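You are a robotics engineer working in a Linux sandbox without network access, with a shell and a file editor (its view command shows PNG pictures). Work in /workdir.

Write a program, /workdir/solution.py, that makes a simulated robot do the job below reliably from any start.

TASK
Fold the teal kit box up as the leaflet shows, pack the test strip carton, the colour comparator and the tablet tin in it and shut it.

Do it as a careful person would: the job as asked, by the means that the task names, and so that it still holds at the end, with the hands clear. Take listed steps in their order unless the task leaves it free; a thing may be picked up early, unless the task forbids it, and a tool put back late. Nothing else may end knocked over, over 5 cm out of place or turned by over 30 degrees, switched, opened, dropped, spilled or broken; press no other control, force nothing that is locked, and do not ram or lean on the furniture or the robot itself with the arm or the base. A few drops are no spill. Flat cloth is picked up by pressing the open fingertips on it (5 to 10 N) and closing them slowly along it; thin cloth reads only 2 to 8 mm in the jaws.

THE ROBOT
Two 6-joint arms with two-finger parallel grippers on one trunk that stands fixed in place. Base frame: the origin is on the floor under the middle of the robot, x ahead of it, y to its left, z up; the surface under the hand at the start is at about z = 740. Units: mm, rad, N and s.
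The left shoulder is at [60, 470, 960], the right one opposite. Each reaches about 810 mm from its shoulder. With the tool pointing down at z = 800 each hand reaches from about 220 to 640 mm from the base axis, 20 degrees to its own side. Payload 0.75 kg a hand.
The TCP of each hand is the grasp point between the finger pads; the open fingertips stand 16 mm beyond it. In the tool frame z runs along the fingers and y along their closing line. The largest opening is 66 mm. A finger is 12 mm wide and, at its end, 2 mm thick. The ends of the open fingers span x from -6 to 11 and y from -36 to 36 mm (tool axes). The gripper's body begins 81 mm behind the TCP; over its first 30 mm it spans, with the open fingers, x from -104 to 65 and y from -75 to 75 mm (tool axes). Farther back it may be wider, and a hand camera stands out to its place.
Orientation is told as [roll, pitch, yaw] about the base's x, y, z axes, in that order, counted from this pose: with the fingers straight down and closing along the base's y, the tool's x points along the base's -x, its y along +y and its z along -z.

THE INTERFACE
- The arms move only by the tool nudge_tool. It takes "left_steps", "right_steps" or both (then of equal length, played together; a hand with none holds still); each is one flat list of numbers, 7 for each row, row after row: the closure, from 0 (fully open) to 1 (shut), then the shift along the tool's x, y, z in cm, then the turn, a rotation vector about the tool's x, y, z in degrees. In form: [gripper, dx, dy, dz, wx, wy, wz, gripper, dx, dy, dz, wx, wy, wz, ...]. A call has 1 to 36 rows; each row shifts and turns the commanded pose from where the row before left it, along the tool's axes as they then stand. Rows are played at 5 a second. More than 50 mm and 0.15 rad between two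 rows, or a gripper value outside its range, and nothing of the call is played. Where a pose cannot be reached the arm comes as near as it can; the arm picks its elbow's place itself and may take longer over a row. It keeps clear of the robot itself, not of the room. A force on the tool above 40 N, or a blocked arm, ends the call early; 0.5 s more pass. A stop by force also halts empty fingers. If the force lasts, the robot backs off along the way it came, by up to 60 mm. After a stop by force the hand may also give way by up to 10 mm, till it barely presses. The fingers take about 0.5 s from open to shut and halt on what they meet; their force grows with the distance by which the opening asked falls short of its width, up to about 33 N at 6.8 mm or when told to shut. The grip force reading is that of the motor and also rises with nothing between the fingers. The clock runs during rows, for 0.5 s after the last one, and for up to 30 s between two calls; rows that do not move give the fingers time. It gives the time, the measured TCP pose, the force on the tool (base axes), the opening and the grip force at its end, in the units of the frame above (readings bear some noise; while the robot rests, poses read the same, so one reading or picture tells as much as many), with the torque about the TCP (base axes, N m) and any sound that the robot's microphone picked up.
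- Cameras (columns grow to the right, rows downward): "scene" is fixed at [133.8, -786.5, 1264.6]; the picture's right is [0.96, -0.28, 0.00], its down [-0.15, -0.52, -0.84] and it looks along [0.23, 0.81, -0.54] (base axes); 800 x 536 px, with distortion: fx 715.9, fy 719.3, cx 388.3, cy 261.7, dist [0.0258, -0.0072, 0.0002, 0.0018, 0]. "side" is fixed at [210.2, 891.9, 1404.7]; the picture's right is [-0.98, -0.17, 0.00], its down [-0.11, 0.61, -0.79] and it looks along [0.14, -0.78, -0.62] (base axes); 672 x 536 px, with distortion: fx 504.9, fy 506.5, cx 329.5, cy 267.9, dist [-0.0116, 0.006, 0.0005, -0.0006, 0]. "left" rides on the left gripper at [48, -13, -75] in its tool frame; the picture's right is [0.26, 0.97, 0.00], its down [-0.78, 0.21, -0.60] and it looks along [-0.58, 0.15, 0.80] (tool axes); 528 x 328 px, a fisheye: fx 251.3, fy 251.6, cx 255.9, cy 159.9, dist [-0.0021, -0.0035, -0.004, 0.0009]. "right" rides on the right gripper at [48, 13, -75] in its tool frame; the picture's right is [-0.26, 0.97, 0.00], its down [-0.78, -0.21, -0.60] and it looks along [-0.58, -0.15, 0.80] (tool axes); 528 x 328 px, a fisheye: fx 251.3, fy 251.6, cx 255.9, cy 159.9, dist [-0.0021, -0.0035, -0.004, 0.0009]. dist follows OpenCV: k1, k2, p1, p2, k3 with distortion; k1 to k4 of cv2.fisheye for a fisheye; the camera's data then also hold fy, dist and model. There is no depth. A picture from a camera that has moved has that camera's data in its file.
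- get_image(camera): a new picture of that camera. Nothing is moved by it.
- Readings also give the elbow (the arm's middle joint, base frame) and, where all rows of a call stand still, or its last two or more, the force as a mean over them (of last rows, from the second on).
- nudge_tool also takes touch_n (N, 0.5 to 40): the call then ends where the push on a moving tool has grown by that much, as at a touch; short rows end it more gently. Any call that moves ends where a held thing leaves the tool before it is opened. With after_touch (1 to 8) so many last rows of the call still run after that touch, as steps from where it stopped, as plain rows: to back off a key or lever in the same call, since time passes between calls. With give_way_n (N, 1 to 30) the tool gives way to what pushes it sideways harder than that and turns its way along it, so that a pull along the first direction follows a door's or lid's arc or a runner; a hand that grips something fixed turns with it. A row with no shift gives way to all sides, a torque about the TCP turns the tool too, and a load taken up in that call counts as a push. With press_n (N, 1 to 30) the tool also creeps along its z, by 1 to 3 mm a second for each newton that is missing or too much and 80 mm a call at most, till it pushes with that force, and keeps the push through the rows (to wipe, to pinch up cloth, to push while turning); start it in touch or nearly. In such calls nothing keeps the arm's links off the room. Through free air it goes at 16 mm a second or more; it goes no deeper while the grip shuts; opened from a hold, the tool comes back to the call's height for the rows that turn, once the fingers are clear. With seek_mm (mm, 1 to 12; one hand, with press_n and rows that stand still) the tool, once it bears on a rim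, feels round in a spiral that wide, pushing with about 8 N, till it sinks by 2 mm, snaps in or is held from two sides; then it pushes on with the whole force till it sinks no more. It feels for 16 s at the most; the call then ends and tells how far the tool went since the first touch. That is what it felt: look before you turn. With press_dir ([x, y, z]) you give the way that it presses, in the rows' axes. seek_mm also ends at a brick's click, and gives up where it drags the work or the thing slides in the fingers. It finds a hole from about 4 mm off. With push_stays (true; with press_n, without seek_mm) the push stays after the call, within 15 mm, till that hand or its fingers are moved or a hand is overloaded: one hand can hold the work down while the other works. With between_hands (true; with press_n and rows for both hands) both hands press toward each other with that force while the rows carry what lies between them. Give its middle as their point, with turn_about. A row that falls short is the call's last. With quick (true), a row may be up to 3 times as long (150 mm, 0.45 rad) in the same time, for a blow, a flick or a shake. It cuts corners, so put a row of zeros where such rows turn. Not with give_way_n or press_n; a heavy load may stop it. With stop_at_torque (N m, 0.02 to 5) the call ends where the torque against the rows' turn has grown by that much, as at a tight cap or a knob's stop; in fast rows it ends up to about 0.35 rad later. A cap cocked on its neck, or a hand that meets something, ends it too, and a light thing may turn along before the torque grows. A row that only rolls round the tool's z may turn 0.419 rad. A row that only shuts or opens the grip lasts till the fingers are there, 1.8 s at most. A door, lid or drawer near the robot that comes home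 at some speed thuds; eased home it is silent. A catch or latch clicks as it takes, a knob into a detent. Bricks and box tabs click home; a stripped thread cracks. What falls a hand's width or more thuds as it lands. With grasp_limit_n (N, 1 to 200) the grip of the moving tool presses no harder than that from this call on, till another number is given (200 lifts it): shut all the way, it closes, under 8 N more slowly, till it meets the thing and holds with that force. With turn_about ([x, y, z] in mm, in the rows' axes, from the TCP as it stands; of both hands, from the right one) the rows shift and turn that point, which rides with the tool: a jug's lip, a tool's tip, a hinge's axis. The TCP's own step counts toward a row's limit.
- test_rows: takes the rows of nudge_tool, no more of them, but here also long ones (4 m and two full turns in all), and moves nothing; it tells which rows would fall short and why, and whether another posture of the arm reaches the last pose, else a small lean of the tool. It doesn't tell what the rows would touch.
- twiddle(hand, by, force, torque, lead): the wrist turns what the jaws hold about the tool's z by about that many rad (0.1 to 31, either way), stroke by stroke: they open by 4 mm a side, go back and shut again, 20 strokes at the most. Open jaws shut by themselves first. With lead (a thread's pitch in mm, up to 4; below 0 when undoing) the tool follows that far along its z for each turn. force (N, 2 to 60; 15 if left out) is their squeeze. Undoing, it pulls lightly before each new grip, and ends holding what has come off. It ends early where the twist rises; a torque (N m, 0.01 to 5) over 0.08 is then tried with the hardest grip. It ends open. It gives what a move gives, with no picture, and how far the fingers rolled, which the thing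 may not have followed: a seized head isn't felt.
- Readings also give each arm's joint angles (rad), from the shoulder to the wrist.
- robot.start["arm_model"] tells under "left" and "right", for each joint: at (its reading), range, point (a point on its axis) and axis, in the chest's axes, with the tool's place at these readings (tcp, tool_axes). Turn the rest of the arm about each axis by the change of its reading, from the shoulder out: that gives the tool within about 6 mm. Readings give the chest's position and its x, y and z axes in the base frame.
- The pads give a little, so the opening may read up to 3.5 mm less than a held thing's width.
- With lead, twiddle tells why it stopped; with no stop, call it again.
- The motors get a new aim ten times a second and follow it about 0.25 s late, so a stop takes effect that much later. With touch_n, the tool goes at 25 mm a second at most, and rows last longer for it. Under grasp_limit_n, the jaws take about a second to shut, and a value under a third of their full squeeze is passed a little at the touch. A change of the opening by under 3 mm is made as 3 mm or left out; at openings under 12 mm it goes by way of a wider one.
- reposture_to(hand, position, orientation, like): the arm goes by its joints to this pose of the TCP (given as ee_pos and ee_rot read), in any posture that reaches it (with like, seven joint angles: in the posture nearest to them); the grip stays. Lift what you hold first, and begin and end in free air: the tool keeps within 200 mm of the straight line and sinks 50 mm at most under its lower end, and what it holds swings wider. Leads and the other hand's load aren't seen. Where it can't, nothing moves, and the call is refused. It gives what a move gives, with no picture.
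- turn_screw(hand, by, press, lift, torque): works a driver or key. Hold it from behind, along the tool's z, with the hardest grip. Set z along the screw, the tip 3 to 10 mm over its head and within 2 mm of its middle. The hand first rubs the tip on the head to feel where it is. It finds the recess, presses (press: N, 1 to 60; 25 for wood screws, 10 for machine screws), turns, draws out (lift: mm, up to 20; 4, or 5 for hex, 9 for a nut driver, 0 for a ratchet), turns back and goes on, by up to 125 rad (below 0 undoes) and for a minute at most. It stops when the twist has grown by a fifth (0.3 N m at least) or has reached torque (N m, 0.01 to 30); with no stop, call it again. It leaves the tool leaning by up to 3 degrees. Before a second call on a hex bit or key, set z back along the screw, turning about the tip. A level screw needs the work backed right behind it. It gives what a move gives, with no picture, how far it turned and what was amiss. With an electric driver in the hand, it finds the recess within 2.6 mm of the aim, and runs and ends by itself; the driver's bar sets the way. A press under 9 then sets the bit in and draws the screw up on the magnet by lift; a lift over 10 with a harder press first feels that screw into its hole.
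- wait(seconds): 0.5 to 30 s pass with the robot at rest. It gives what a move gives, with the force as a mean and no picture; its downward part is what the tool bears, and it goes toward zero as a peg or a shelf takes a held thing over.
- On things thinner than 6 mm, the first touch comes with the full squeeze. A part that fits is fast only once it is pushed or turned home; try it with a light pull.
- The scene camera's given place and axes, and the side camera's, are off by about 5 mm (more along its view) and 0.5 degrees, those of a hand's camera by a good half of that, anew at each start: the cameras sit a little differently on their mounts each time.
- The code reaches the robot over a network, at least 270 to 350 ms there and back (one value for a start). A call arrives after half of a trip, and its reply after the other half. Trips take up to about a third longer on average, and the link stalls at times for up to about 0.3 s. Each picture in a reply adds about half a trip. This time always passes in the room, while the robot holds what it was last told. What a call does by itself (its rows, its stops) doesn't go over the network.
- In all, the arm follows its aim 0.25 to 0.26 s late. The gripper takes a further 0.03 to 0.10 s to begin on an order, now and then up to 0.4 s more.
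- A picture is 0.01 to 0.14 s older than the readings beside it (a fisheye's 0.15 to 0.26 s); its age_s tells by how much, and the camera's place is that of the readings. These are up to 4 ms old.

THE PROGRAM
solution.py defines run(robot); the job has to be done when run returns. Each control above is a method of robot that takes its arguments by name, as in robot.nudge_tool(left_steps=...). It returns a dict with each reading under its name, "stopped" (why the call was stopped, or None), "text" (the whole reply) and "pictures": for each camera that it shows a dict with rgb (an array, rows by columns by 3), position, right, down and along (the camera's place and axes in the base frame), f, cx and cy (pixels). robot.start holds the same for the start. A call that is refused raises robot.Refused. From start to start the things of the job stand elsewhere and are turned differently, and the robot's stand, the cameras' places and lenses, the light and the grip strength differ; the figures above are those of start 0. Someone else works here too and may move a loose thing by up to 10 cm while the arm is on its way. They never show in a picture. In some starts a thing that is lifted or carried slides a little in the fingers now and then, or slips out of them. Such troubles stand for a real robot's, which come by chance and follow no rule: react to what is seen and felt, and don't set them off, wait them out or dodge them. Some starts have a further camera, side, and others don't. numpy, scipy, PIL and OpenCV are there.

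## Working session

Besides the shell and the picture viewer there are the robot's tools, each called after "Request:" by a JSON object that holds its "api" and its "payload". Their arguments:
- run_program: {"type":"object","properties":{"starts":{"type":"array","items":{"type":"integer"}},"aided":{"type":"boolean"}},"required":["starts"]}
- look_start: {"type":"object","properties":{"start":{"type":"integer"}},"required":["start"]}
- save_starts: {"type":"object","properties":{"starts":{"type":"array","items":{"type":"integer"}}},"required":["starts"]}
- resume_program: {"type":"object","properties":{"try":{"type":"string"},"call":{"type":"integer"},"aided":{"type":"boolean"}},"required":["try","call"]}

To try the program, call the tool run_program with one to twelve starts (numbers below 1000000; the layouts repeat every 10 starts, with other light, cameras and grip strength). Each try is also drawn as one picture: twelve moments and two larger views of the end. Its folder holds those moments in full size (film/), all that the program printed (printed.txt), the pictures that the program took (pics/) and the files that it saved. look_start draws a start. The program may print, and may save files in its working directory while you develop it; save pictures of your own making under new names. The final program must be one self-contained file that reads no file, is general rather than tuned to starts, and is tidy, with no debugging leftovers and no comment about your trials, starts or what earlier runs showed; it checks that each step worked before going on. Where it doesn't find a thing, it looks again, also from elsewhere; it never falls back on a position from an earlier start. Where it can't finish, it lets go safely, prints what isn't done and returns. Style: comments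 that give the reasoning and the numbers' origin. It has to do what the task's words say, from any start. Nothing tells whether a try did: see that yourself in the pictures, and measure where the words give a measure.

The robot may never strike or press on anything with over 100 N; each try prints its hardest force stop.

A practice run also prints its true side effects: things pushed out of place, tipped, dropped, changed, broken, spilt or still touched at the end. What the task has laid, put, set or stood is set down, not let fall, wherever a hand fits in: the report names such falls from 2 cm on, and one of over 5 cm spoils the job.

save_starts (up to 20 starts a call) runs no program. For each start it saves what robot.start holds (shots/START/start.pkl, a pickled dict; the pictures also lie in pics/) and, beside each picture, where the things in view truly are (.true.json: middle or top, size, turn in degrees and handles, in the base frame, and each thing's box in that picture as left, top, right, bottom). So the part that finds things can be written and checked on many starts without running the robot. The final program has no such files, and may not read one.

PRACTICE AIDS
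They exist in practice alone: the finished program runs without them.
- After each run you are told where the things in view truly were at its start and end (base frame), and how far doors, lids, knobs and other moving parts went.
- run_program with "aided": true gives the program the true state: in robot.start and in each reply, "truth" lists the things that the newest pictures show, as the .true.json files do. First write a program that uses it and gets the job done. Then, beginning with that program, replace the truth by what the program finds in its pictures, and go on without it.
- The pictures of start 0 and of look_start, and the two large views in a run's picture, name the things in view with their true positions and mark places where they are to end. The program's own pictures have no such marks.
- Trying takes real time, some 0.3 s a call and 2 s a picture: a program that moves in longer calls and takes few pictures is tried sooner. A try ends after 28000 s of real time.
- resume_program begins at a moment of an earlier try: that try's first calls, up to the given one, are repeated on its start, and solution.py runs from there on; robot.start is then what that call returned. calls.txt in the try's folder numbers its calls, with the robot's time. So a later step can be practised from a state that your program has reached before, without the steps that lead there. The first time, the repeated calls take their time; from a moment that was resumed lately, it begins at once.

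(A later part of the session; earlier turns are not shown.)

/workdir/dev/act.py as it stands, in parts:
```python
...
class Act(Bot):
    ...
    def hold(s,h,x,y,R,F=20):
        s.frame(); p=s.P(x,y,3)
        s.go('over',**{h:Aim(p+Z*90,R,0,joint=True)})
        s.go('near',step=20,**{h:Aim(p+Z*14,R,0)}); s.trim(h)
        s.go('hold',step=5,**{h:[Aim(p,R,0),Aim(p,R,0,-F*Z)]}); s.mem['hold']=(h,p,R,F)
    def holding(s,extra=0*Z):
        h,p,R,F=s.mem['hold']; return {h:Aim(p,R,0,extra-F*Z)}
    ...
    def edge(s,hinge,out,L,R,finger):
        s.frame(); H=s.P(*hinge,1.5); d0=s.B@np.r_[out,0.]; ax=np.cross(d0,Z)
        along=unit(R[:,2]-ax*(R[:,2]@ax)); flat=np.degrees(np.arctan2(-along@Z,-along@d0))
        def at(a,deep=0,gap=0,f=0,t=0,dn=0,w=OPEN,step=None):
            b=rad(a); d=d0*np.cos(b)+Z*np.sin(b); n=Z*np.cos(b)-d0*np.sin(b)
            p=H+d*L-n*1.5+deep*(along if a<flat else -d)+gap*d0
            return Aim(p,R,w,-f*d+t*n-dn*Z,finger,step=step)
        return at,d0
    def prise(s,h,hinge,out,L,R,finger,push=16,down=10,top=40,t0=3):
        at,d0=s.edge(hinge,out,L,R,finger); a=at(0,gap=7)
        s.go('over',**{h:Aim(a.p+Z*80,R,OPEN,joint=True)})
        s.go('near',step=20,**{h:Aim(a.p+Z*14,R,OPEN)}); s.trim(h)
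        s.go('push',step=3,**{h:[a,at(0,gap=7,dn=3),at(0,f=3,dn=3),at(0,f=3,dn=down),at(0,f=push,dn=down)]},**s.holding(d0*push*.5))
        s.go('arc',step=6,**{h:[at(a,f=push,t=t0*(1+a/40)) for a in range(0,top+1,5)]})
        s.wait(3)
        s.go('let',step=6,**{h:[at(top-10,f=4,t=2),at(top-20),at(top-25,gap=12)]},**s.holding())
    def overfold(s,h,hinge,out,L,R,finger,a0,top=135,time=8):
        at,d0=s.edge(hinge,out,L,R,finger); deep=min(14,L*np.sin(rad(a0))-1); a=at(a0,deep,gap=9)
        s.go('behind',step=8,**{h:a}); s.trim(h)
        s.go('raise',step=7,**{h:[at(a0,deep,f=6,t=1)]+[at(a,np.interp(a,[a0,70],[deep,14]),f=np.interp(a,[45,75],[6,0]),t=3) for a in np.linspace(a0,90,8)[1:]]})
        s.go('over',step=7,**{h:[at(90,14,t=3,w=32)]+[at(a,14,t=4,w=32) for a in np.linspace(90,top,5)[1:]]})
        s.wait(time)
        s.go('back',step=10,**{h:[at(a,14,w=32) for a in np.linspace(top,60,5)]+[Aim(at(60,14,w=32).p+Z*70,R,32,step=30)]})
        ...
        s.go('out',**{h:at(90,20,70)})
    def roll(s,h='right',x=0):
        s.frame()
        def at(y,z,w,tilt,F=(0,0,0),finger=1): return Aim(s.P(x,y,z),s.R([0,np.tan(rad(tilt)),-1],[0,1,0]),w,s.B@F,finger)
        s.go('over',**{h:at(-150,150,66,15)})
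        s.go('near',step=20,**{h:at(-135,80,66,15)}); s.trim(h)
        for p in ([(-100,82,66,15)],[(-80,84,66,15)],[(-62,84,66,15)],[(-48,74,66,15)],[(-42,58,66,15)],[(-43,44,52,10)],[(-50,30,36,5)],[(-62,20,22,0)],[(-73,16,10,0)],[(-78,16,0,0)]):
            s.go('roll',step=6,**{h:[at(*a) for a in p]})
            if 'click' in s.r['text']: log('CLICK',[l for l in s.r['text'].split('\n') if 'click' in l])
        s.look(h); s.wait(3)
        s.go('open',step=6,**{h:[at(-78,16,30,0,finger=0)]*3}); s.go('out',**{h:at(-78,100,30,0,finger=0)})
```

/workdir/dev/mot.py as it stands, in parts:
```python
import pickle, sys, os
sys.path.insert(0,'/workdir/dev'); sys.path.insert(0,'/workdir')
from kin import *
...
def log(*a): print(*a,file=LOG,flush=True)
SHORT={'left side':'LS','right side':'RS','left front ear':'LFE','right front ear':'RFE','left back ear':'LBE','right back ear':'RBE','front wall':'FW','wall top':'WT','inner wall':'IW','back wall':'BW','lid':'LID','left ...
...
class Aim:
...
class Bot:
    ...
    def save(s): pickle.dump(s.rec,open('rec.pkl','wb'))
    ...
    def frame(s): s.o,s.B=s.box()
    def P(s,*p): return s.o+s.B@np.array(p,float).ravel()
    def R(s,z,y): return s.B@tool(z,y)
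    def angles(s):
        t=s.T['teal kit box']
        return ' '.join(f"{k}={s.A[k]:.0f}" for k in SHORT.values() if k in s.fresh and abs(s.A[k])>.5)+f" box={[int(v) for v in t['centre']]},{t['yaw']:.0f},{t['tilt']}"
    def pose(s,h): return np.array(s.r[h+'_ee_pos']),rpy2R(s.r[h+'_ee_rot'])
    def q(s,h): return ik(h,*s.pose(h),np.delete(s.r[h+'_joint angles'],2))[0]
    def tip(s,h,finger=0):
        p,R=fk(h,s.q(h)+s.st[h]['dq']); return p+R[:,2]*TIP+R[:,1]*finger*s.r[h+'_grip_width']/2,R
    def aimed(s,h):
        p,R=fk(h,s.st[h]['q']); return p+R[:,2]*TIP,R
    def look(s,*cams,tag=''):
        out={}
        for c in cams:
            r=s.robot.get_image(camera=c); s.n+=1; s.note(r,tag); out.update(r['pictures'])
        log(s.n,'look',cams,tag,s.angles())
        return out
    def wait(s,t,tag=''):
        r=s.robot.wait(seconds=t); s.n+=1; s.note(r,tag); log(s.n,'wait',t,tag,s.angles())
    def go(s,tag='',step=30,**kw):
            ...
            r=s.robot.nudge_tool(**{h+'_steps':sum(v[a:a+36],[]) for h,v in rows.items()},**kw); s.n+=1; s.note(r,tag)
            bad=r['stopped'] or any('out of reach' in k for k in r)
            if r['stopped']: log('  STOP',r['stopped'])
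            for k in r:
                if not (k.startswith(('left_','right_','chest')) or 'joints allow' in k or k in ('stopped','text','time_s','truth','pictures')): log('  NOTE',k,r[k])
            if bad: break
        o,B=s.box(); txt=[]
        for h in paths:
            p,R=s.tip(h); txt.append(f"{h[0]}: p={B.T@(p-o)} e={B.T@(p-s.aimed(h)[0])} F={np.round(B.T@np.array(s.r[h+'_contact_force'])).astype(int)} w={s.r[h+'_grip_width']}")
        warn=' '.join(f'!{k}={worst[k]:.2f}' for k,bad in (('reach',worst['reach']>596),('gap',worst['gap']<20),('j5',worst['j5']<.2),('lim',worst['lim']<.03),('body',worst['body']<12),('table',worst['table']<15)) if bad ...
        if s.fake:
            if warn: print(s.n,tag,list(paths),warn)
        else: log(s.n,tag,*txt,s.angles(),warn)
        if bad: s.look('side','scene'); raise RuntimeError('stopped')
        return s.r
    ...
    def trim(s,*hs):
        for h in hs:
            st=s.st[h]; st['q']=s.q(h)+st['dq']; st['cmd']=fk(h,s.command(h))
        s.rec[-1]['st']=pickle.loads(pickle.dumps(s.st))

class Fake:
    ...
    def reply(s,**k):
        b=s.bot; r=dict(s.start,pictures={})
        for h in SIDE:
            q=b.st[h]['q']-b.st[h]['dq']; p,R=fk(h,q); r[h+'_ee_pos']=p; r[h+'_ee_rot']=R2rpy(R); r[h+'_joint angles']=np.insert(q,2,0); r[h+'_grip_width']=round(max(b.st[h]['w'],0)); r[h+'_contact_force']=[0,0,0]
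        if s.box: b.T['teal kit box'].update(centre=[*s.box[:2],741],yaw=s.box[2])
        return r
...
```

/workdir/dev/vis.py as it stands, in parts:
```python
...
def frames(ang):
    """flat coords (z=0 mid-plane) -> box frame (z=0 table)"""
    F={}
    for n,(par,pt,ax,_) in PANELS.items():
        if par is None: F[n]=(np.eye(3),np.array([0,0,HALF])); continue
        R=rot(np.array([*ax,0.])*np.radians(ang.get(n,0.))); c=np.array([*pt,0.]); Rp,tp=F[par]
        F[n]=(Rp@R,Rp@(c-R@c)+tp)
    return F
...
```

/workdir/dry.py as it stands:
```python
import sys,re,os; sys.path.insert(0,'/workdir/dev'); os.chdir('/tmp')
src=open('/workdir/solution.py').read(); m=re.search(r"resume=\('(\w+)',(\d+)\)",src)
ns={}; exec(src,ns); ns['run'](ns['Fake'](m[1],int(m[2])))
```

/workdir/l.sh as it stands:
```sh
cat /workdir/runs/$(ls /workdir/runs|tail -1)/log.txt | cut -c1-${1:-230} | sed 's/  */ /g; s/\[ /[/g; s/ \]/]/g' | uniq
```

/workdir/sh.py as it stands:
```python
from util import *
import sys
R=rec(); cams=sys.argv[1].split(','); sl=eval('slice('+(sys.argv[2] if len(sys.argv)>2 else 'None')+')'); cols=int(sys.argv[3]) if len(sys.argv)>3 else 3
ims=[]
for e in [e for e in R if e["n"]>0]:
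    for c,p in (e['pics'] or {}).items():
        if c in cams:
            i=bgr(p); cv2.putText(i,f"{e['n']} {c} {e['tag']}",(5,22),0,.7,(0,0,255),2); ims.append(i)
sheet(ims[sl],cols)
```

```bash
cd /workdir; python - <<'E'
import re
s=open('dev/mot.py').read()
s=s.replace("r=dict(s.start,pictures={})","r=dict(s.start,pictures={},text='')")
open('dev/mot.py','w').write(s)
s=open('dev/act.py').read()
s=s.replace("""[a,at(0,gap=7,dn=3),at(0,f=3,dn=3),at(0,f=3,dn=down),at(0,f=push,dn=down)]},**s.holding(d0*push*.5))""","""[a,at(0,gap=7,dn=2),at(0,f=3,dn=2),at(0,f=push*.7,dn=3)]},**s.holding(d0*push*.3))
        s.go('push',step=3,**{h:at(0,f=push,dn=down)},**s.holding(d0*push*.5))""")
s=s.replace("""        s.go('over',**{h:at(-150,150,66,15)})
        s.go('near',step=20,**{h:at(-135,80,66,15)}); s.trim(h)
        for p in ([(-100,82,66,15)],""","""        s.go('over',**{h:at(-170,130,66,20)})
        s.go('near',step=20,**{h:at(-165,70,66,20)}); s.trim(h)
        for p in ([(-130,76,66,20),(-100,82,66,20)],""")
open('dev/act.py','w').write(s)
E
cat > solution.py <<'E'
import sys; sys.path.insert(0,'/workdir/dev')
from act import *
def run(robot):
    b=Act(robot,resume=('022_start2',115))
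    try:
        b.frame()
        b.hold('left',0,45,b.R([.15,-.55,-1],[-1,0,0]),20)
        e=((0,-81.5),(0,-1),111,b.R([0,.21,-1],[0,1,0]),-1)
        for push in (16,20):
            b.prise('right',*e,push=push,down=6,t0=2,top=35); b.look('right')
            at,d0=b.edge(*e); a0=b.A['FW']+(b.A['IW']+b.A['WT'])*.5 if not b.fake else 15
            if a0>6: break
        else: return
        b.go('behind',step=8,right=at(a0,min(14,111*np.sin(rad(a0))-2),gap=9)); b.trim('right')
        for a in np.linspace(a0,90,6): b.go('raise',step=8,right=at(a,np.interp(a,[a0,60,90],[12,14,30]),f=np.interp(a,[45,75],[3,0]),t=1.5))
        b.wait(8); b.look('right','side')
        b.go('let',right=[at(70,30),at(45,30),Aim(at(45,30).p+Z*60,e[3],66)]); b.look('right')
        b.roll(); b.look('right','side')
    finally: b.save()
E
python dry.py
```

```text
(no output)
```

Request:
{"api": "resume_program", "payload": {"try": "022_start2", "call": 115, "aided": true}}

```text
start 2: the program ran to its end; ended at 458 s after 49 calls; force stops 0; side effects: kit box is still touched; kit box inner is still touched; picture: runs/024_start2/film.png
truly, at the start (base frame, mm): teal kit box middle [346.0, -6.0, 741.0], turned 5.0 degrees; test strip carton middle [358.0, -247.0, 750.0], turned -178.0 degrees; teal kit box inside top [346.0, -4.0, 743.0], turned 5.0 degrees; colour comparator middle [433.0, 404.0, 751.0], turned 116.0 degrees; tablet tin middle [469.0, -274.0, 750.0], turned 74.0 degrees; teal kit box inner wall middle [360.0, -173.0, 741.0], turned to -0.0 degrees (shut 90.0, open 0.0); teal kit box wall top middle [358.0, -144.0, 741.0], turned to -0.0 degrees (shut 90.0, open 0.0); teal kit box front wall middle [355.0, -114.0, 741.0], turned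 to -0.0 degrees (shut 90.0, open 0.0); teal kit box back wall middle [337.0, 102.0, 741.0], turned to -0.0 degrees (shut 90.0, open 0.0); teal kit box lid middle [328.0, 204.0, 741.0], turned to 0.0 degrees (shut 90.0, open 0.0); teal kit box left front ear middle [227.0, -124.0, 741.0], turned to -0.0 degrees (shut 90.0, open 0.0); teal kit box right front ear middle [483.0, -103.0, 741.0], turned to -0.0 degrees (shut 90.0, open 0.0); teal kit box left back ear middle [209.0, 90.0, 741.0], turned to 0.0 degrees (shut 90.0, open 0.0); teal kit box right back ear middle [465.0, 112.0, 741.0], turned to 0.0 degrees (shut 90.0, open 0.0); teal kit box left lid wing middle [211.0, 198.0, 741.0], turned to 0.0 degrees (shut 90.0, open 0.0); teal kit box right lid wing middle [445.0, 218.0, 741.0], turned to 0.0 degrees (shut 90.0, open 0.0)
truly, at the end (base frame, mm): teal kit box middle [373.0, 4.0, 741.0], turned -4.0 degrees; test strip carton middle [358.0, -247.0, 750.0], turned -178.0 degrees; teal kit box inside top [373.0, 6.0, 743.0], turned -4.0 degrees; colour comparator middle [433.0, 404.0, 751.0], turned 116.0 degrees; tablet tin middle [469.0, -274.0, 750.0], turned 74.0 degrees; teal kit box inner wall middle [368.0, -72.0, 818.0], turned to 2.8 degrees (shut 90.0, open 0.0); teal kit box wall top middle [367.0, -90.0, 795.0], turned to 52.0 degrees (shut 90.0, open 0.0); teal kit box back wall middle [380.0, 112.0, 742.0], turned to 0.2 degrees (shut 90.0, open 0.0); teal kit box front wall middle [367.0, -85.0, 767.0], turned to 73.4 degrees (shut 90.0, open 0.0); teal kit box right back ear middle [457.0, 77.0, 774.0], turned to 89.4 degrees (shut 90.0, open 0.0); teal kit box left back ear middle [299.0, 88.0, 774.0], turned to 89.0 degrees (shut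 90.0, open 0.0); teal kit box right front ear middle [447.0, -79.0, 774.0], turned to 90.3 degrees (shut 90.0, open 0.0); teal kit box left front ear middle [289.0, -69.0, 774.0], turned to 90.3 degrees (shut 90.0, open 0.0); teal kit box right side middle [480.0, -3.0, 767.0], turned to 76.9 degrees (shut 90.0, open 0.0); teal kit box left side middle [266.0, 11.0, 767.0], turned to 77.0 degrees (shut 90.0, open 0.0); teal kit box lid middle [387.0, 215.0, 742.0], turned to -0.2 degrees (shut 90.0, open 0.0)
truly, parts that move: teal kit box inner wall turns from 90 (shut) to 0 (open) degrees: -0 at the start, -1.6 to 10.9 on the way, 2.8 at the end; teal kit box wall top turns from 90 (shut) to 0 (open) degrees: -0 at the start, -0 to 83.8 on the way, 52 at the end; teal kit box front wall turns from 90 (shut) to 0 (open) degrees: -0 at the start, -0.1 to 102.9 on the way, 73.4 at the end; teal kit box back wall turns from 90 (shut) to 0 (open) degrees: -0 at the start, -0 to 0.3 on the way, 0.2 at the end; teal kit box lid turns from 90 (shut) to 0 (open) degrees: 0 at the start, -0.3 to 0 on the way, -0.2 at the end; teal kit box left front ear turns from 90 (shut) to 0 (open) degrees: -0 at the start, -0 to 151.4 on the way, 90.3 at the end; teal kit box right front ear turns from 90 (shut) to 0 (open) degrees: -0 at the start, -0 to 151.3 on the way, 90.3 at the end; teal kit box left back ear turns from 90 (shut) to 0 (open) degrees: 0 at the start, 0 to 89.1 on the way, 89 at the end
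```

```bash
cd /workdir; ./l.sh | sed 's/LS=8[01] RS=80 LFE=89 RFE=90 LBE=89 RBE=[0-9]*//'
```

```text
116 over l: p=[1. 44.9 92.8] e=[1. -0.1 -0.2] F=[-6 7 2] w=0.0  box=[373, 3, 741],-4,0 
117 near l: p=[-1.7 46.5 15.4] e=[-1.7 1.5 -1.6] F=[-2 3 4] w=0.0  box=[373, 3, 741],-4,0 
118 hold l: p=[3.3 42.7 3.9] e=[3.4 -3.3 0.9] F=[-2 5 22] w=0.0  box=[373, 2, 741],-4,0 
119 over r: p=[-0.3 -163.9 87.7] e=[-0.3 3.3 0.9] F=[-6 -4 2] w=66.0  box=[373, 2, 741],-4,0 
120 near r: p=[-1.4 -163.9 20.3] e=[-1.4 3.3 -0.5] F=[1 2 3] w=66.0  box=[373, 2, 741],-4,0 
121 push l: p=[3.5 42.7 3.8] e=[3.6 -3.3 0.8] F=[-2 9 21] w=0.0 r: p=[2.6 -158.9 8.] e=[2.6 1.3 1.2] F=[-3 -15 8] w=66.0  box=[373, 2, 741],-4,0 
122 push l: p=[3.7 41.5 4.2] e=[3.8 -4.5 1.2] F=[0 11 22] w=0.0 r: p=[2.8 -158.7 7.9] e=[2.8 1.5 1.1] F=[-3 -20 12] w=66.0  box=[373, 2, 741],-4,0 
123 arc r: p=[-12.5 -118.1 73.7] e=[-11.5 24. 3.] F=[0 -1 -5] w=66.0  WT=10 IW=-2 box=[374, 3, 741],-4,0 
124 wait 3  WT=10 IW=-2 box=[374, 2, 741],-4,0
125 let l: p=[3.1 40.5 3.9] e=[4.2 -5.4 0.9] F=[-2 3 19] w=0.0 r: p=[-0.9 -170.8 26.6] e=[0.1 0. 0.5] F=[1 1 3] w=66.0  WT=10 IW=-2 box=[374, 2, 741],-4,0 
126 look ('right',)  WT=10 IW=-2 box=[374, 2, 741],-4,0
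127 over r: p=[2.3 -167. 87.] e=[2.3 0.2 0.2] F=[1 -1 -5] w=66.0  WT=10 IW=-2 box=[374, 2, 741],-4,0 
128 near r: p=[-0.2 -168.7 20.6] e=[-0.2 -1.5 -0.2] F=[2 0 3] w=66.0  WT=10 IW=-2 box=[374, 2, 741],-4,0 
129 push l: p=[3.3 40.1 4.2] e=[4.4 -5.9 1.2] F=[2 6 18] w=0.0 r: p=[2.5 -156.8 8.3] e=[2.5 3.4 1.5] F=[-4 -18 8] w=66.0  WT=10 IW=-1 box=[374, 2, 741],-4,0 
130 push l: p=[3.3 40. 4.1] e=[4.4 -5.9 1.1] F=[-2 12 21] w=0.0 r: p=[3.2 -156.1 8.2] e=[3.2 4.1 1.4] F=[-2 -22 12] w=66.0  WT=10 IW=-1 box=[374, 2, 741],-4,0 
131 arc r: p=[-10.9 -116.3 70.9] e=[-11.9 25.6 0.2] F=[1 -2 -6] w=66.0 LS=81 RS=80 LFE=89 RFE=89 LBE=89 RBE=89 FW=28 WT=28 IW=9 box=[373, 3, 741],-4,0 
132 wait 3 LS=81 RS=80 LFE=89 RFE=89 LBE=89 RBE=89 FW=29 WT=28 IW=9 box=[373, 3, 741],-4,0
133 let l: p=[3.2 37.5 4.2] e=[3.2 -7.5 1.2] F=[4 -3 17] w=0.0 r: p=[0.2 -168.9 26.6] e=[-0.8 2.8 0.5] F=[1 2 4] w=66.0 LS=81 RS=80 LFE=89 RFE=89 LBE=89 RBE=89 FW=13 WT=14 IW=1 box=[373, 3, 741],-4,0 
134 look ('right',) LS=81 RS=80 LFE=89 RFE=89 LBE=89 RBE=89 FW=13 WT=14 IW=1 box=[373, 3, 741],-4,0
135 behind r: p=[2.6 -159.4 33.] e=[2.6 0.3 0.8] F=[-4 -7 2] w=66.0 LS=81 RS=80 LFE=89 RFE=89 LBE=89 RBE=89 FW=13 WT=14 IW=1 box=[373, 3, 741],-4,0 
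136 raise r: p=[-0.2 -147.2 35.6] e=[-0.2 4. 1.4] F=[-3 -8 3] w=66.0 LS=81 RS=80 LFE=89 RFE=89 LBE=89 RBE=89 FW=13 WT=14 IW=1 box=[373, 3, 741],-4,0 
137 raise r: p=[-0.4 -135.4 57.2] e=[-0.4 3.6 -0.3] F=[1 -1 -7] w=66.0 LS=81 RS=80 LFE=89 RFE=89 LBE=89 RBE=89 FW=23 WT=18 IW=3 box=[373, 3, 741],-4,0 
138 raise r: p=[-1.3 -120. 74.2] e=[-1.3 1.3 -2.9] F=[0 -1 -6] w=66.0 LS=81 RS=80 LFE=89 RFE=89 LBE=89 RBE=89 FW=32 WT=23 IW=5 box=[373, 3, 741],-4,0 
139 raise r: p=[-1.6 -99.1 89.4] e=[-1.6 0. -1.5] F=[-6 -10 1] w=66.0 LS=81 RS=80 LFE=89 RFE=89 LBE=89 RBE=89 FW=45 WT=24 IW=6 box=[373, 3, 741],-4,0 
140 raise r: p=[2. -74.3 94.4] e=[2. -1.6 0.9] F=[-4 -10 2] w=66.0 LS=81 RS=80 LFE=89 RFE=89 LBE=89 RBE=89 FW=61 WT=25 IW=7 box=[373, 3, 741],-4,0 
141 raise r: p=[2.8 -52. 90.9] e=[2.8 -1.3 1.6] F=[-5 -10 3] w=66.0 LS=81 RS=80 LFE=89 RFE=89 LBE=89 RBE=89 FW=78 WT=24 IW=6 box=[373, 3, 741],-4,0 
142 wait 8 LS=81 RS=80 LFE=89 RFE=89 LBE=89 RBE=89 FW=80 WT=22 IW=5 box=[373, 3, 741],-4,0
144 look ('right', 'side') LS=81 RS=80 LFE=89 RFE=89 LBE=89 RBE=89 FW=80 WT=22 IW=5 box=[373, 3, 741],-4,0
145 let r: p=[-2.7 -121.5 114.9] e=[-2.7 1.1 -1.4] F=[-1 1 -4] w=66.0 LS=81 RS=80 LFE=89 RFE=89 LBE=89 RBE=89 FW=44 WT=14 IW=1 box=[373, 3, 741],-4,0 
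146 look ('right',) LS=81 RS=80 LFE=89 RFE=89 LBE=89 RBE=89 FW=44 WT=14 IW=1 box=[373, 3, 741],-4,0
147 over r: p=[-1.4 -199.1 117.9] e=[-1.4 1.9 -0.8] F=[6 5 -2] w=66.0 LS=81 RS=80 LFE=89 RFE=89 LBE=89 RBE=89 FW=44 WT=14 IW=1 box=[373, 3, 741],-4,0 
148 near r: p=[-2.1 -197.2 58.4] e=[-2.1 -0.2 -0.3] F=[2 0 4] w=66.0 LS=81 RS=80 LFE=89 RFE=89 LBE=89 RBE=89 FW=44 WT=14 IW=1 box=[373, 4, 741],-4,0 
149 roll r: p=[4.3 -133.7 70.6] e=[3.2 -1.7 -0.1] F=[-4 -8 2] w=65.7 LS=81 RS=80 LFE=89 RFE=89 LBE=89 RBE=89 FW=69 WT=20 IW=4 box=[372, 4, 741],-4,0 
150 roll r: p=[4.6 -115.8 74.5] e=[3.5 -3. -0.9] F=[-4 -9 2] w=65.7 LS=81 RS=80 LFE=89 RFE=89 LBE=89 RBE=89 FW=82 WT=20 IW=4 box=[372, 4, 741],-4,0 
151 roll r: p=[5.6 -99.5 73.7] e=[4.5 -4.7 -1.8] F=[-5 -10 3] w=65.7 LS=81 RS=80 LFE=104 RFE=102 LBE=89 RBE=89 FW=92 WT=23 IW=5 box=[372, 4, 741],-4,0 
152 roll r: p=[6. -84.5 65.] e=[4.9 -3.7 -0.4] F=[-5 -11 5] w=65.4 LS=74 RS=78 LFE=127 RFE=141 LBE=89 RBE=89 FW=98 WT=38 IW=11 box=[372, 4, 741],-4,0 
153 roll r: p=[4.9 -76. 56.] e=[4.8 -1.1 6.6] F=[-8 -15 13] w=65.1 LS=71 RS=74 LFE=135 RFE=147 LBE=89 RBE=89 FW=101 WT=52 IW=11 box=[373, 4, 741],-4,0 
154 roll r: p=[5.6 -67.6 56.9] e=[5.6 2. 17.4] F=[-11 -19 24] w=51.1 LS=73 RS=71 LFE=142 RFE=143 LBE=89 RBE=89 FW=102 WT=56 IW=11 box=[373, 4, 741],-4,0 
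155 roll r: p=[5.6 -58.3 58.2] e=[5.5 10.6 29.8] F=[-12 -20 31] w=34.7 LS=72 RS=73 LFE=148 RFE=148 LBE=89 RBE=89 FW=103 WT=57 IW=11 box=[373, 4, 741],-4,0 
156 roll r: p=[5.3 -52.4 59.3] e=[5.2 21.6 39.3] F=[-10 -13 32] w=21.7 LS=73 RS=73 LFE=149 RFE=149 LBE=89 RBE=89 FW=103 WT=58 IW=11 box=[373, 4, 741],-4,0 
157 roll r: p=[5.2 -47.5 59.4] e=[5.1 31.5 43.4] F=[2 12 27] w=11.2 LS=73 RS=74 LFE=150 RFE=150 LBE=89 RBE=89 FW=102 WT=60 IW=11 box=[373, 4, 741],-4,0 
158 roll r: p=[5. -46.8 59.4] e=[5. 32.2 43.4] F=[2 12 25] w=0.0 LS=75 RS=75 LFE=150 RFE=150 LBE=89 RBE=89 FW=100 WT=65 IW=9 box=[373, 4, 741],-4,0 
159 look ('right',) LS=75 RS=76 LFE=150 RFE=150 LBE=89 RBE=89 FW=100 WT=65 IW=9 box=[373, 4, 741],-4,0
160 wait 3 LS=76 RS=76 LFE=151 RFE=151 LBE=89 RBE=89 FW=100 WT=67 IW=8 box=[373, 4, 741],-4,0
161 open r: p=[4.9 -47.4 60.3] e=[4.8 31.6 44.3] F=[-1 7 27] w=28.2 LS=77 RS=77 LFE=144 RFE=144 LBE=89 RBE=89 FW=87 WT=84 IW=4 box=[373, 4, 741],-4,0 
162 out r: p=[1.6 -80.4 96.] e=[1.5 -1.4 -4.] F=[0 1 -4] w=29.8 LS=77 RS=77 LFE=91 RFE=91 LBE=89 RBE=89 FW=73 WT=52 IW=3 box=[373, 4, 741],-4,0 
164 look ('right', 'side') LS=77 RS=77 LFE=90 RFE=90 LBE=89 RBE=89 FW=73 WT=52 IW=3 box=[373, 4, 741],-4,0
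```

```bash
cd /workdir; python sh.py right,side None 3
```

```text
(no output)
```

View /workdir/v/a.png

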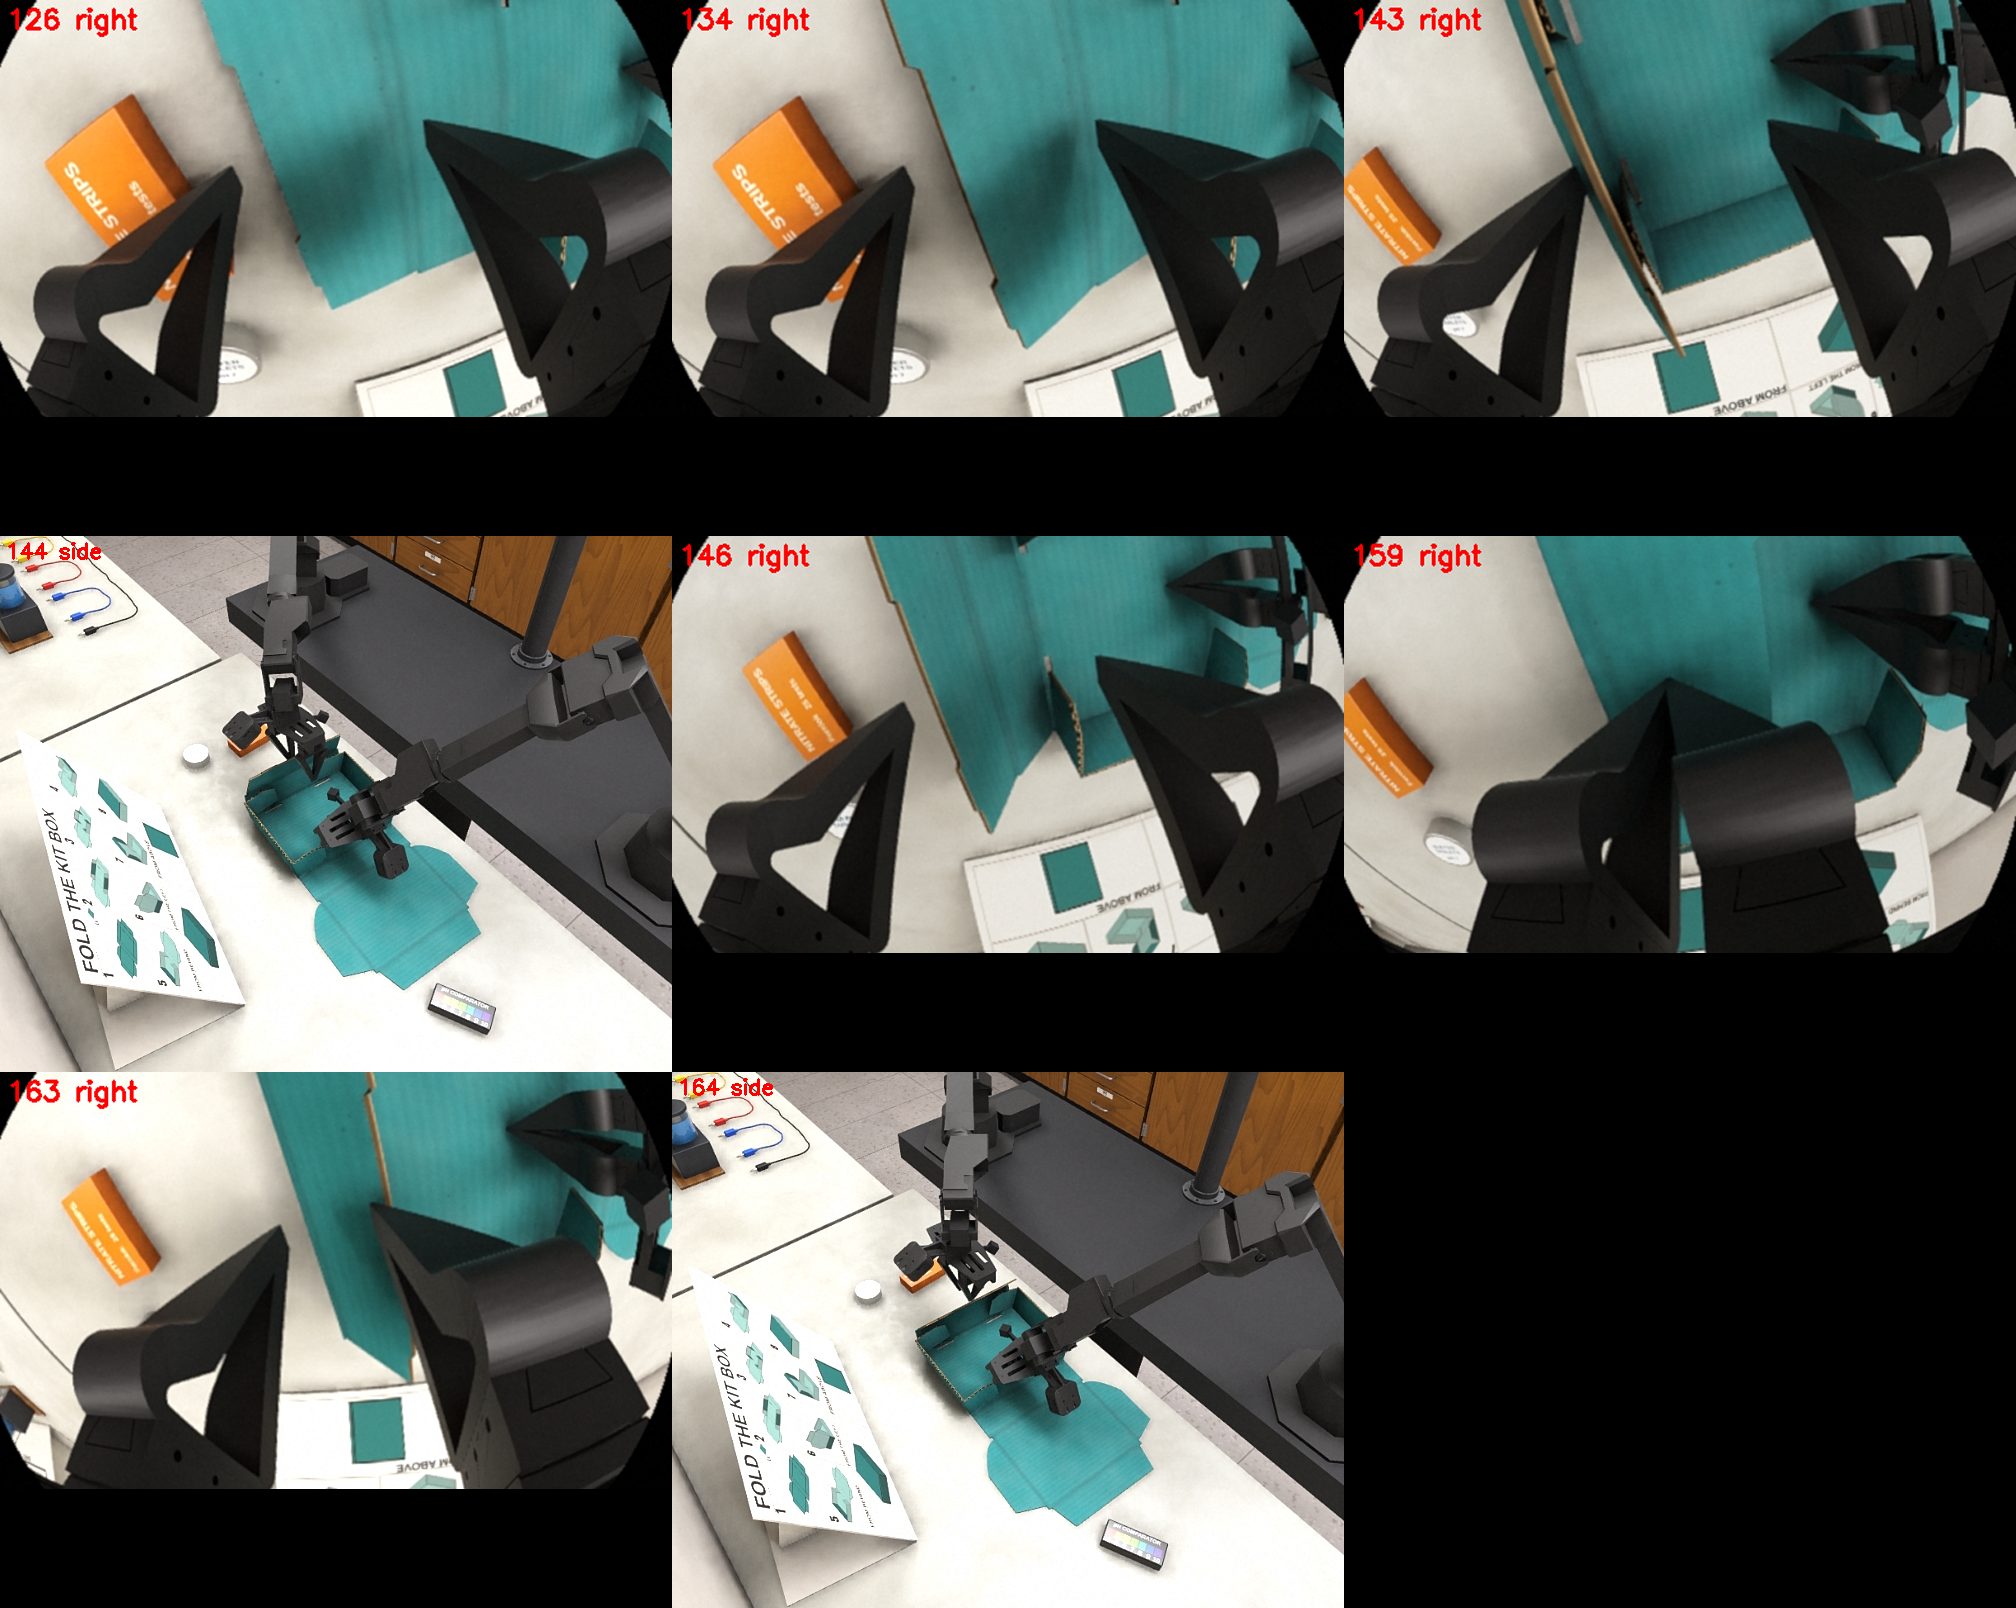

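```bash
cd /workdir; python - <<'E'
s=open('dev/mot.py').read()
a=s.index("    def angles(s):"); b=s.index("    def pose(s,h)")
s=s[:a]+'''    def angles(s):
        t=s.T['teal kit box']; old=s.__dict__.setdefault('shown',{}); out=[]
        for k in SHORT.values():
            if k in s.fresh and abs(s.A[k]-old.get(k,0))>=1.5: old[k]=s.A[k]; out.append(f"{k}={s.A[k]:.0f}")
        b=np.array([*t['centre'],t['yaw'],t['tilt']])
        if np.abs(b-old.get('box',0)).max()>1.5: old['box']=b; out.append(f"box={b.round().astype(int)}")
        return ' '.join(out)
'''+s[b:]
s=s.replace('''txt.append(f"{h[0]}: p={B.T@(p-o)} e={B.T@(p-s.aimed(h)[0])} F={np.round(B.T@np.array(s.r[h+'_contact_force'])).astype(int)} w={s.r[h+'_grip_width']}")''','''I=lambda v:','.join(str(int(round(x))) for x in v); txt.append(f"{h[0]} p={I(B.T@(p-o))} e={I(B.T@(p-s.aimed(h)[0]))} F={I(B.T@np.array(s.r[h+'_contact_force']))} w={s.r[h+'_grip_width']:.0f}")''')
s=s.replace("        else: log(s.n,tag,*txt,s.angles(),warn)","        elif tag not in('over','near','up','out') or warn: log(s.n,tag,*txt[-1:],s.angles(),warn)")
open('dev/mot.py','w').write(s)
s=open('dev/act.py').read()
a=s.index("    def roll(s")
s=s[:a]+'''    def roll(s,a0,h='right',x=0):
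        s.frame()
        def at(y,z,w,tilt,F=(0,0,0)): return Aim(s.P(x,y,z),s.R([0,np.tan(rad(tilt)),-1],[0,1,0]),w,s.B@F,-1)
        def on(a,r,w=66,tilt=40,gap=0): return at(-81.5-r*np.cos(rad(a))-1.5*np.sin(rad(a))-gap,1.5+r*np.sin(rad(a))-1.5*np.cos(rad(a)),w,tilt)
        s.go('over',**{h:at(-150,90,66,20)})
        s.go('near',step=15,**{h:at(-148,18,66,25)}); s.trim(h)
        s.go('under',step=6,**{h:[at(-145,6,66,25),at(-128,6,66,30),on(a0+10,44,tilt=35)]})
        s.go('raise',step=6,**{h:[on(a,42) for a in np.linspace(a0+20,65,4)]})
        s.go('raise',step=6,**{h:[on(75,40),on(84,36)]})
        for p in ([on(84,34,58,33)],[on(84,34,50,24)],[on(86,33,44,14)],[on(88,32,36,5)],[on(90,30,26,0)],[on(90,26,16,0)],[on(90,24,0,0)]*2):
            s.go('roll',step=4,**{h:p})
        s.look(h); s.wait(3)
        s.go('open',step=6,**{h:[Aim(s.P(x,-78,24),s.R([0,0,-1],[0,1,0]),30)]*3}); s.go('out',**{h:at(-93,100,30,0)})
'''
s=s.replace("s.go('over',step=7,**{h:[at(90,14,t=3,w=32)]","s.go('fold',step=7,**{h:[at(90,14,t=3,w=32)]")
open('dev/act.py','w').write(s)
E
cat > solution.py <<'E'
import sys; sys.path.insert(0,'/workdir/dev')
from act import *
def run(robot):
    b=Act(robot,resume=('022_start2',115))
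    try:
        b.frame()
        b.hold('left',0,25,b.R([.15,-.55,-1],[-1,0,0]),20)
        R=b.R([0,.21,-1],[0,1,0]); e=((0,-135),(0,-1),57.5,R,-1)
        for push in (16,20):
            b.prise('right',*e,push=push,down=6,t0=1.5,top=40); b.look('right')
            a0=b.A['FW']+b.A['IW']+b.A['WT'] if not b.fake else 20
            if a0>10: break
        else: return
        b.overfold('right',*e,a0,top=150,time=6); b.look('right')
        e=((0,-81.5),(0,-1),54.5,R,-1)
        for push in (16,20):
            b.prise('right',*e,push=push,down=6,t0=3,top=45); b.look('right')
            a0=b.A['FW'] if not b.fake else 20
            if a0>10: break
        else: return
        b.roll(a0); b.look('right','side')
    finally: b.save()
E
python dry.py
```

```text
(no output)
```

Request:
{"api": "resume_program", "payload": {"try": "022_start2", "call": 115, "aided": true}}

```text
start 2: the program ran to its end; ended at 462 s after 41 calls; force stops 0; side effects: kit box is still touched; picture: runs/025_start2/film.png
truly, at the start (base frame, mm): teal kit box middle [346.0, -6.0, 741.0], turned 5.0 degrees; test strip carton middle [358.0, -247.0, 750.0], turned -178.0 degrees; teal kit box inside top [346.0, -4.0, 743.0], turned 5.0 degrees; colour comparator middle [433.0, 404.0, 751.0], turned 116.0 degrees; tablet tin middle [469.0, -274.0, 750.0], turned 74.0 degrees; teal kit box inner wall middle [360.0, -173.0, 741.0], turned to -0.0 degrees (shut 90.0, open 0.0); teal kit box wall top middle [358.0, -144.0, 741.0], turned to -0.0 degrees (shut 90.0, open 0.0); teal kit box front wall middle [355.0, -114.0, 741.0], turned to -0.0 degrees (shut 90.0, open 0.0); teal kit box back wall middle [337.0, 102.0, 741.0], turned to -0.0 degrees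 (shut 90.0, open 0.0); teal kit box lid middle [328.0, 204.0, 741.0], turned to 0.0 degrees (shut 90.0, open 0.0); teal kit box left front ear middle [227.0, -124.0, 741.0], turned to -0.0 degrees (shut 90.0, open 0.0); teal kit box right front ear middle [483.0, -103.0, 741.0], turned to -0.0 degrees (shut 90.0, open 0.0); teal kit box left back ear middle [209.0, 90.0, 741.0], turned to 0.0 degrees (shut 90.0, open 0.0); teal kit box right back ear middle [465.0, 112.0, 741.0], turned to 0.0 degrees (shut 90.0, open 0.0); teal kit box left lid wing middle [211.0, 198.0, 741.0], turned to 0.0 degrees (shut 90.0, open 0.0); teal kit box right lid wing middle [445.0, 218.0, 741.0], turned to 0.0 degrees (shut 90.0, open 0.0)
truly, at the end (base frame, mm): teal kit box middle [373.0, 3.0, 741.0], turned -3.0 degrees; test strip carton middle [358.0, -247.0, 750.0], turned -178.0 degrees; teal kit box inside top [373.0, 5.0, 743.0], turned -3.0 degrees; colour comparator middle [433.0, 404.0, 751.0], turned 116.0 degrees; tablet tin middle [469.0, -274.0, 750.0], turned 74.0 degrees; teal kit box front wall middle [367.0, -105.0, 746.0], turned to 8.7 degrees (shut 90.0, open 0.0); teal kit box wall top middle [365.0, -134.0, 750.0], turned to 4.9 degrees (shut 90.0, open 0.0); teal kit box inner wall middle [363.0, -162.0, 759.0], turned to 3.2 degrees (shut 90.0, open 0.0); teal kit box right front ear middle [446.0, -80.0, 773.0], turned to 89.4 degrees (shut 90.0, open 0.0); teal kit box back wall middle [380.0, 111.0, 742.0], turned to 0.1 degrees (shut 90.0, open 0.0); teal kit box left front ear middle [292.0, -71.0, 772.0], turned to 88.6 degrees (shut 90.0, open 0.0); teal kit box left back ear middle [302.0, 86.0, 772.0], turned to 89.0 degrees (shut 90.0, open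 0.0); teal kit box right back ear middle [455.0, 77.0, 773.0], turned to 89.4 degrees (shut 90.0, open 0.0); teal kit box left side middle [268.0, 9.0, 768.0], turned to 81.3 degrees (shut 90.0, open 0.0); teal kit box right side middle [479.0, -3.0, 768.0], turned to 79.6 degrees (shut 90.0, open 0.0); teal kit box lid middle [386.0, 214.0, 742.0], turned to -0.2 degrees (shut 90.0, open 0.0)
truly, parts that move: teal kit box inner wall turns from 90 (shut) to 0 (open) degrees: -0 at the start, -0 to 17.4 on the way, 3.2 at the end; teal kit box wall top turns from 90 (shut) to 0 (open) degrees: -0 at the start, -0 to 19.8 on the way, 4.9 at the end; teal kit box front wall turns from 90 (shut) to 0 (open) degrees: -0 at the start, -0.1 to 57.8 on the way, 8.7 at the end; teal kit box back wall turns from 90 (shut) to 0 (open) degrees: -0 at the start, -0 to 0.1 on the way, 0.1 at the end; teal kit box lid turns from 90 (shut) to 0 (open) degrees: 0 at the start, -0.2 to 0 on the way, -0.2 at the end; teal kit box left front ear turns from 90 (shut) to 0 (open) degrees: -0 at the start, -0 to 88.7 on the way, 88.6 at the end; teal kit box right front ear turns from 90 (shut) to 0 (open) degrees: -0 at the start, -0 to 89.5 on the way, 89.4 at the end; teal kit box left back ear turns from 90 (shut) to 0 (open) degrees: 0 at the start, 0 to 89.1 on the way, 89 at the end
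```

```bash
cd /workdir; ./l.sh
```

```text
118 hold l p=2,23,4 e=2,-3,1 F=-1,4,19 w=0 LS=81 RS=80 LFE=89 RFE=90 LBE=89 RBE=90 box=[373 2 741 -4 0] 
121 push r p=2,-159,8 e=2,1,2 F=-3,-16,8 w=66 
122 push r p=2,-159,8 e=2,1,2 F=-6,-22,12 w=66 
123 arc r p=3,-150,40 e=3,-3,-5 F=-1,-16,-1 w=66 FW=2 WT=16 IW=15 
124 wait 3 FW=-0 WT=20 IW=17
125 let r p=-2,-170,20 e=-2,1,-1 F=5,6,-6 w=66 WT=6 IW=4 
126 look ('right',) 
129 push r p=3,-156,8 e=3,4,2 F=-4,-18,8 w=66 
130 push r p=4,-156,8 e=4,4,2 F=-4,-23,12 w=66 
131 arc r p=-13,-129,43 e=-9,21,-1 F=2,-3,-7 w=66 FW=19 WT=18 IW=14 box=[374 5 741 -3 0] 
132 wait 3 
133 let r p=-3,-171,21 e=-2,2,-1 F=5,6,-4 w=66 FW=7 WT=8 IW=6 
134 look ('right',) 
135 behind r p=3,-162,14 e=3,1,1 F=-3,-6,3 w=66 
136 raise r p=2,-105,53 e=2,0,1 F=-5,-11,2 w=66 FW=35 WT=18 IW=14 
137 fold r p=0,-89,29 e=2,-6,1 F=-9,-18,14 w=34 FW=57 WT=11 IW=5 
138 wait 6 
139 back r p=-5,-146,109 e=-2,2,-1 F=-1,0,-5 w=32 FW=30 WT=8 
140 look ('right',) 
143 push r p=-5,-85,12 e=-6,19,5 F=-3,-7,5 w=66 FW=0 WT=5 IW=3 
144 push r p=-9,-77,13 e=-10,26,6 F=-4,-7,5 w=66 
145 arc r p=-17,-61,49 e=-17,28,3 F=0,-2,-3 w=66 FW=9 
146 wait 3 
147 let r p=-3,-110,23 e=-3,2,-3 F=5,8,-4 w=66 
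148 look ('right',) 
151 push r p=-6,-80,13 e=-6,24,7 F=-3,-6,4 w=66 FW=1 
152 push r p=-12,-68,16 e=-13,36,9 F=-3,-6,3 w=66 FW=6 
153 arc r p=-19,-58,47 e=-19,31,2 F=0,-1,-3 w=66 FW=9 
154 wait 3 box=[373 3 741 -3 0]
155 let r p=0,-111,23 e=-1,1,-2 F=5,7,-4 w=66 
156 look ('right',) 
```

```bash
cd /workdir; python - <<'E'
s=open('dev/act.py').read()
s+='''    def strip(s,fw,top,depth,w,lean=None,F=(0,0,0),gap=0):
        """-y finger on the inner wall's outer face, depth from its edge"""
        R,t=frames(dict(FW=fw,WT=top*.6,IW=top*.4))['IW']; p=R@[0,-192.5+depth,-1.5 if w else 0]+t
        psi=rad(fw+top if lean is None else lean)
        return Aim(s.P(p-[0,gap,0]),s.R([0,np.cos(psi),-np.sin(psi)],[0,np.sin(psi),np.cos(psi)]),w,s.B@F,-1)
    def precrease(s,fw0,top0,most=128,h='right'):
        s.frame()
        def pad(fw,top,deep,gap=0,f=0):
            a=s.strip(fw,top,0,66,78,gap=gap); a.p=a.p+a.R[:,2]*deep; psi=rad(fw+top); a.F=s.B@[0,f*np.cos(psi),-f*np.sin(psi)]; return a
        z=frames(dict(FW=fw0,WT=top0*.6,IW=top0*.4))['IW']; deep=min(14,(z[0]@[0,-192.5,0]+z[1])[2]-3)
        s.go('behind',step=8,**{h:pad(fw0,top0,deep,gap=9)}); s.trim(h)
        s.go('raise',step=8,**{h:[pad(fw0,top0,deep,f=4)]+[pad(fw0+(46-fw0)*u,top0+(32-top0)*u,deep+(24-deep)*u*u,f=4*(1-u)) for u in np.linspace(0,1,7)[1:]]})
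        s.go('pinch',step=8,**{h:[s.strip(46,32,24,12),s.strip(46,32,24,0),s.strip(46,32,24,0)]})
        s.go('twist',step=10,**{h:[s.strip(46*(1-u),32+60*u,24,0) for u in np.linspace(0,1,6)[1:]]})
        s.go('twist',step=10,**{h:[s.strip(0,t,24,0) for t in np.linspace(92,most,4)[1:]]}); s.wait(8)
        s.go('carry',step=8,**{h:[s.strip(f,most-f,24,0) for f in np.linspace(0,48,6)[1:]]}); s.wait(5)
        s.go('let',step=8,**{h:[s.strip(38,78,24,0),s.strip(28,78,24,0)]})
        a=s.strip(28,78,24,0); s.go('let',step=20,**{h:[Aim(a.p,a.R,30),Aim(a.p,a.R,30),Aim(a.p-a.R[:,2]*45,a.R,30)]})
'''
s=s.replace("def on(a,r,w=66,tilt=40,gap=0)","def on(a,r,w=66,tilt=45,gap=0)")
s=s.replace("s.go('over',**{h:at(-150,90,66,20)})","s.go('over',**{h:[at(-150,125,66,10),at(-190,110,66,25),at(-185,60,66,25)]})")
s=s.replace("s.go('near',step=15,**{h:at(-148,18,66,25)})","s.go('near',step=15,**{h:at(-170,18,66,35)})")
s=s.replace("[at(-145,6,66,25),at(-128,6,66,30),on(a0+10,44,tilt=35)]","[at(-150,8,66,40),at(-128,8,66,45),on(a0+10,44)]")
s=s.replace("[on(84,34,58,33)],[on(84,34,50,24)]","[on(84,34,60,35)],[on(84,34,52,25)]")
open('dev/act.py','w').write(s)
E
cat > solution.py <<'E'
import sys; sys.path.insert(0,'/workdir/dev')
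from act import *
def run(robot):
    b=Act(robot,resume=('022_start2',115))
    try:
        b.frame()
        b.hold('left',0,40,b.R([.15,-.8,-1],[-1,0,0]),20)
        R=b.R([0,.21,-1],[0,1,0]); e=((0,-110),(0,-1),82.5,R,-1)
        for push in (16,20):
            b.prise('right',*e,push=push,down=6,t0=2,top=45); b.look('right')
            f0,t0=(b.A['FW'],b.A['IW']+b.A['WT']) if not b.fake else (10,10)
            if f0+t0/2>5: break
        else: return
        b.precrease(f0,t0); b.look('right','side')
        b.roll(b.A['FW'] if not b.fake else 28); b.look('right','side')
    finally: b.save()
E
python dry.py
```

```text
133 carry ['right'] !reach=596.73 !gap=19.81
```

```bash
cd /workdir; sed -i 's/most=128/most=125/' dev/act.py; python dry.py
```

```text
(no output)
```

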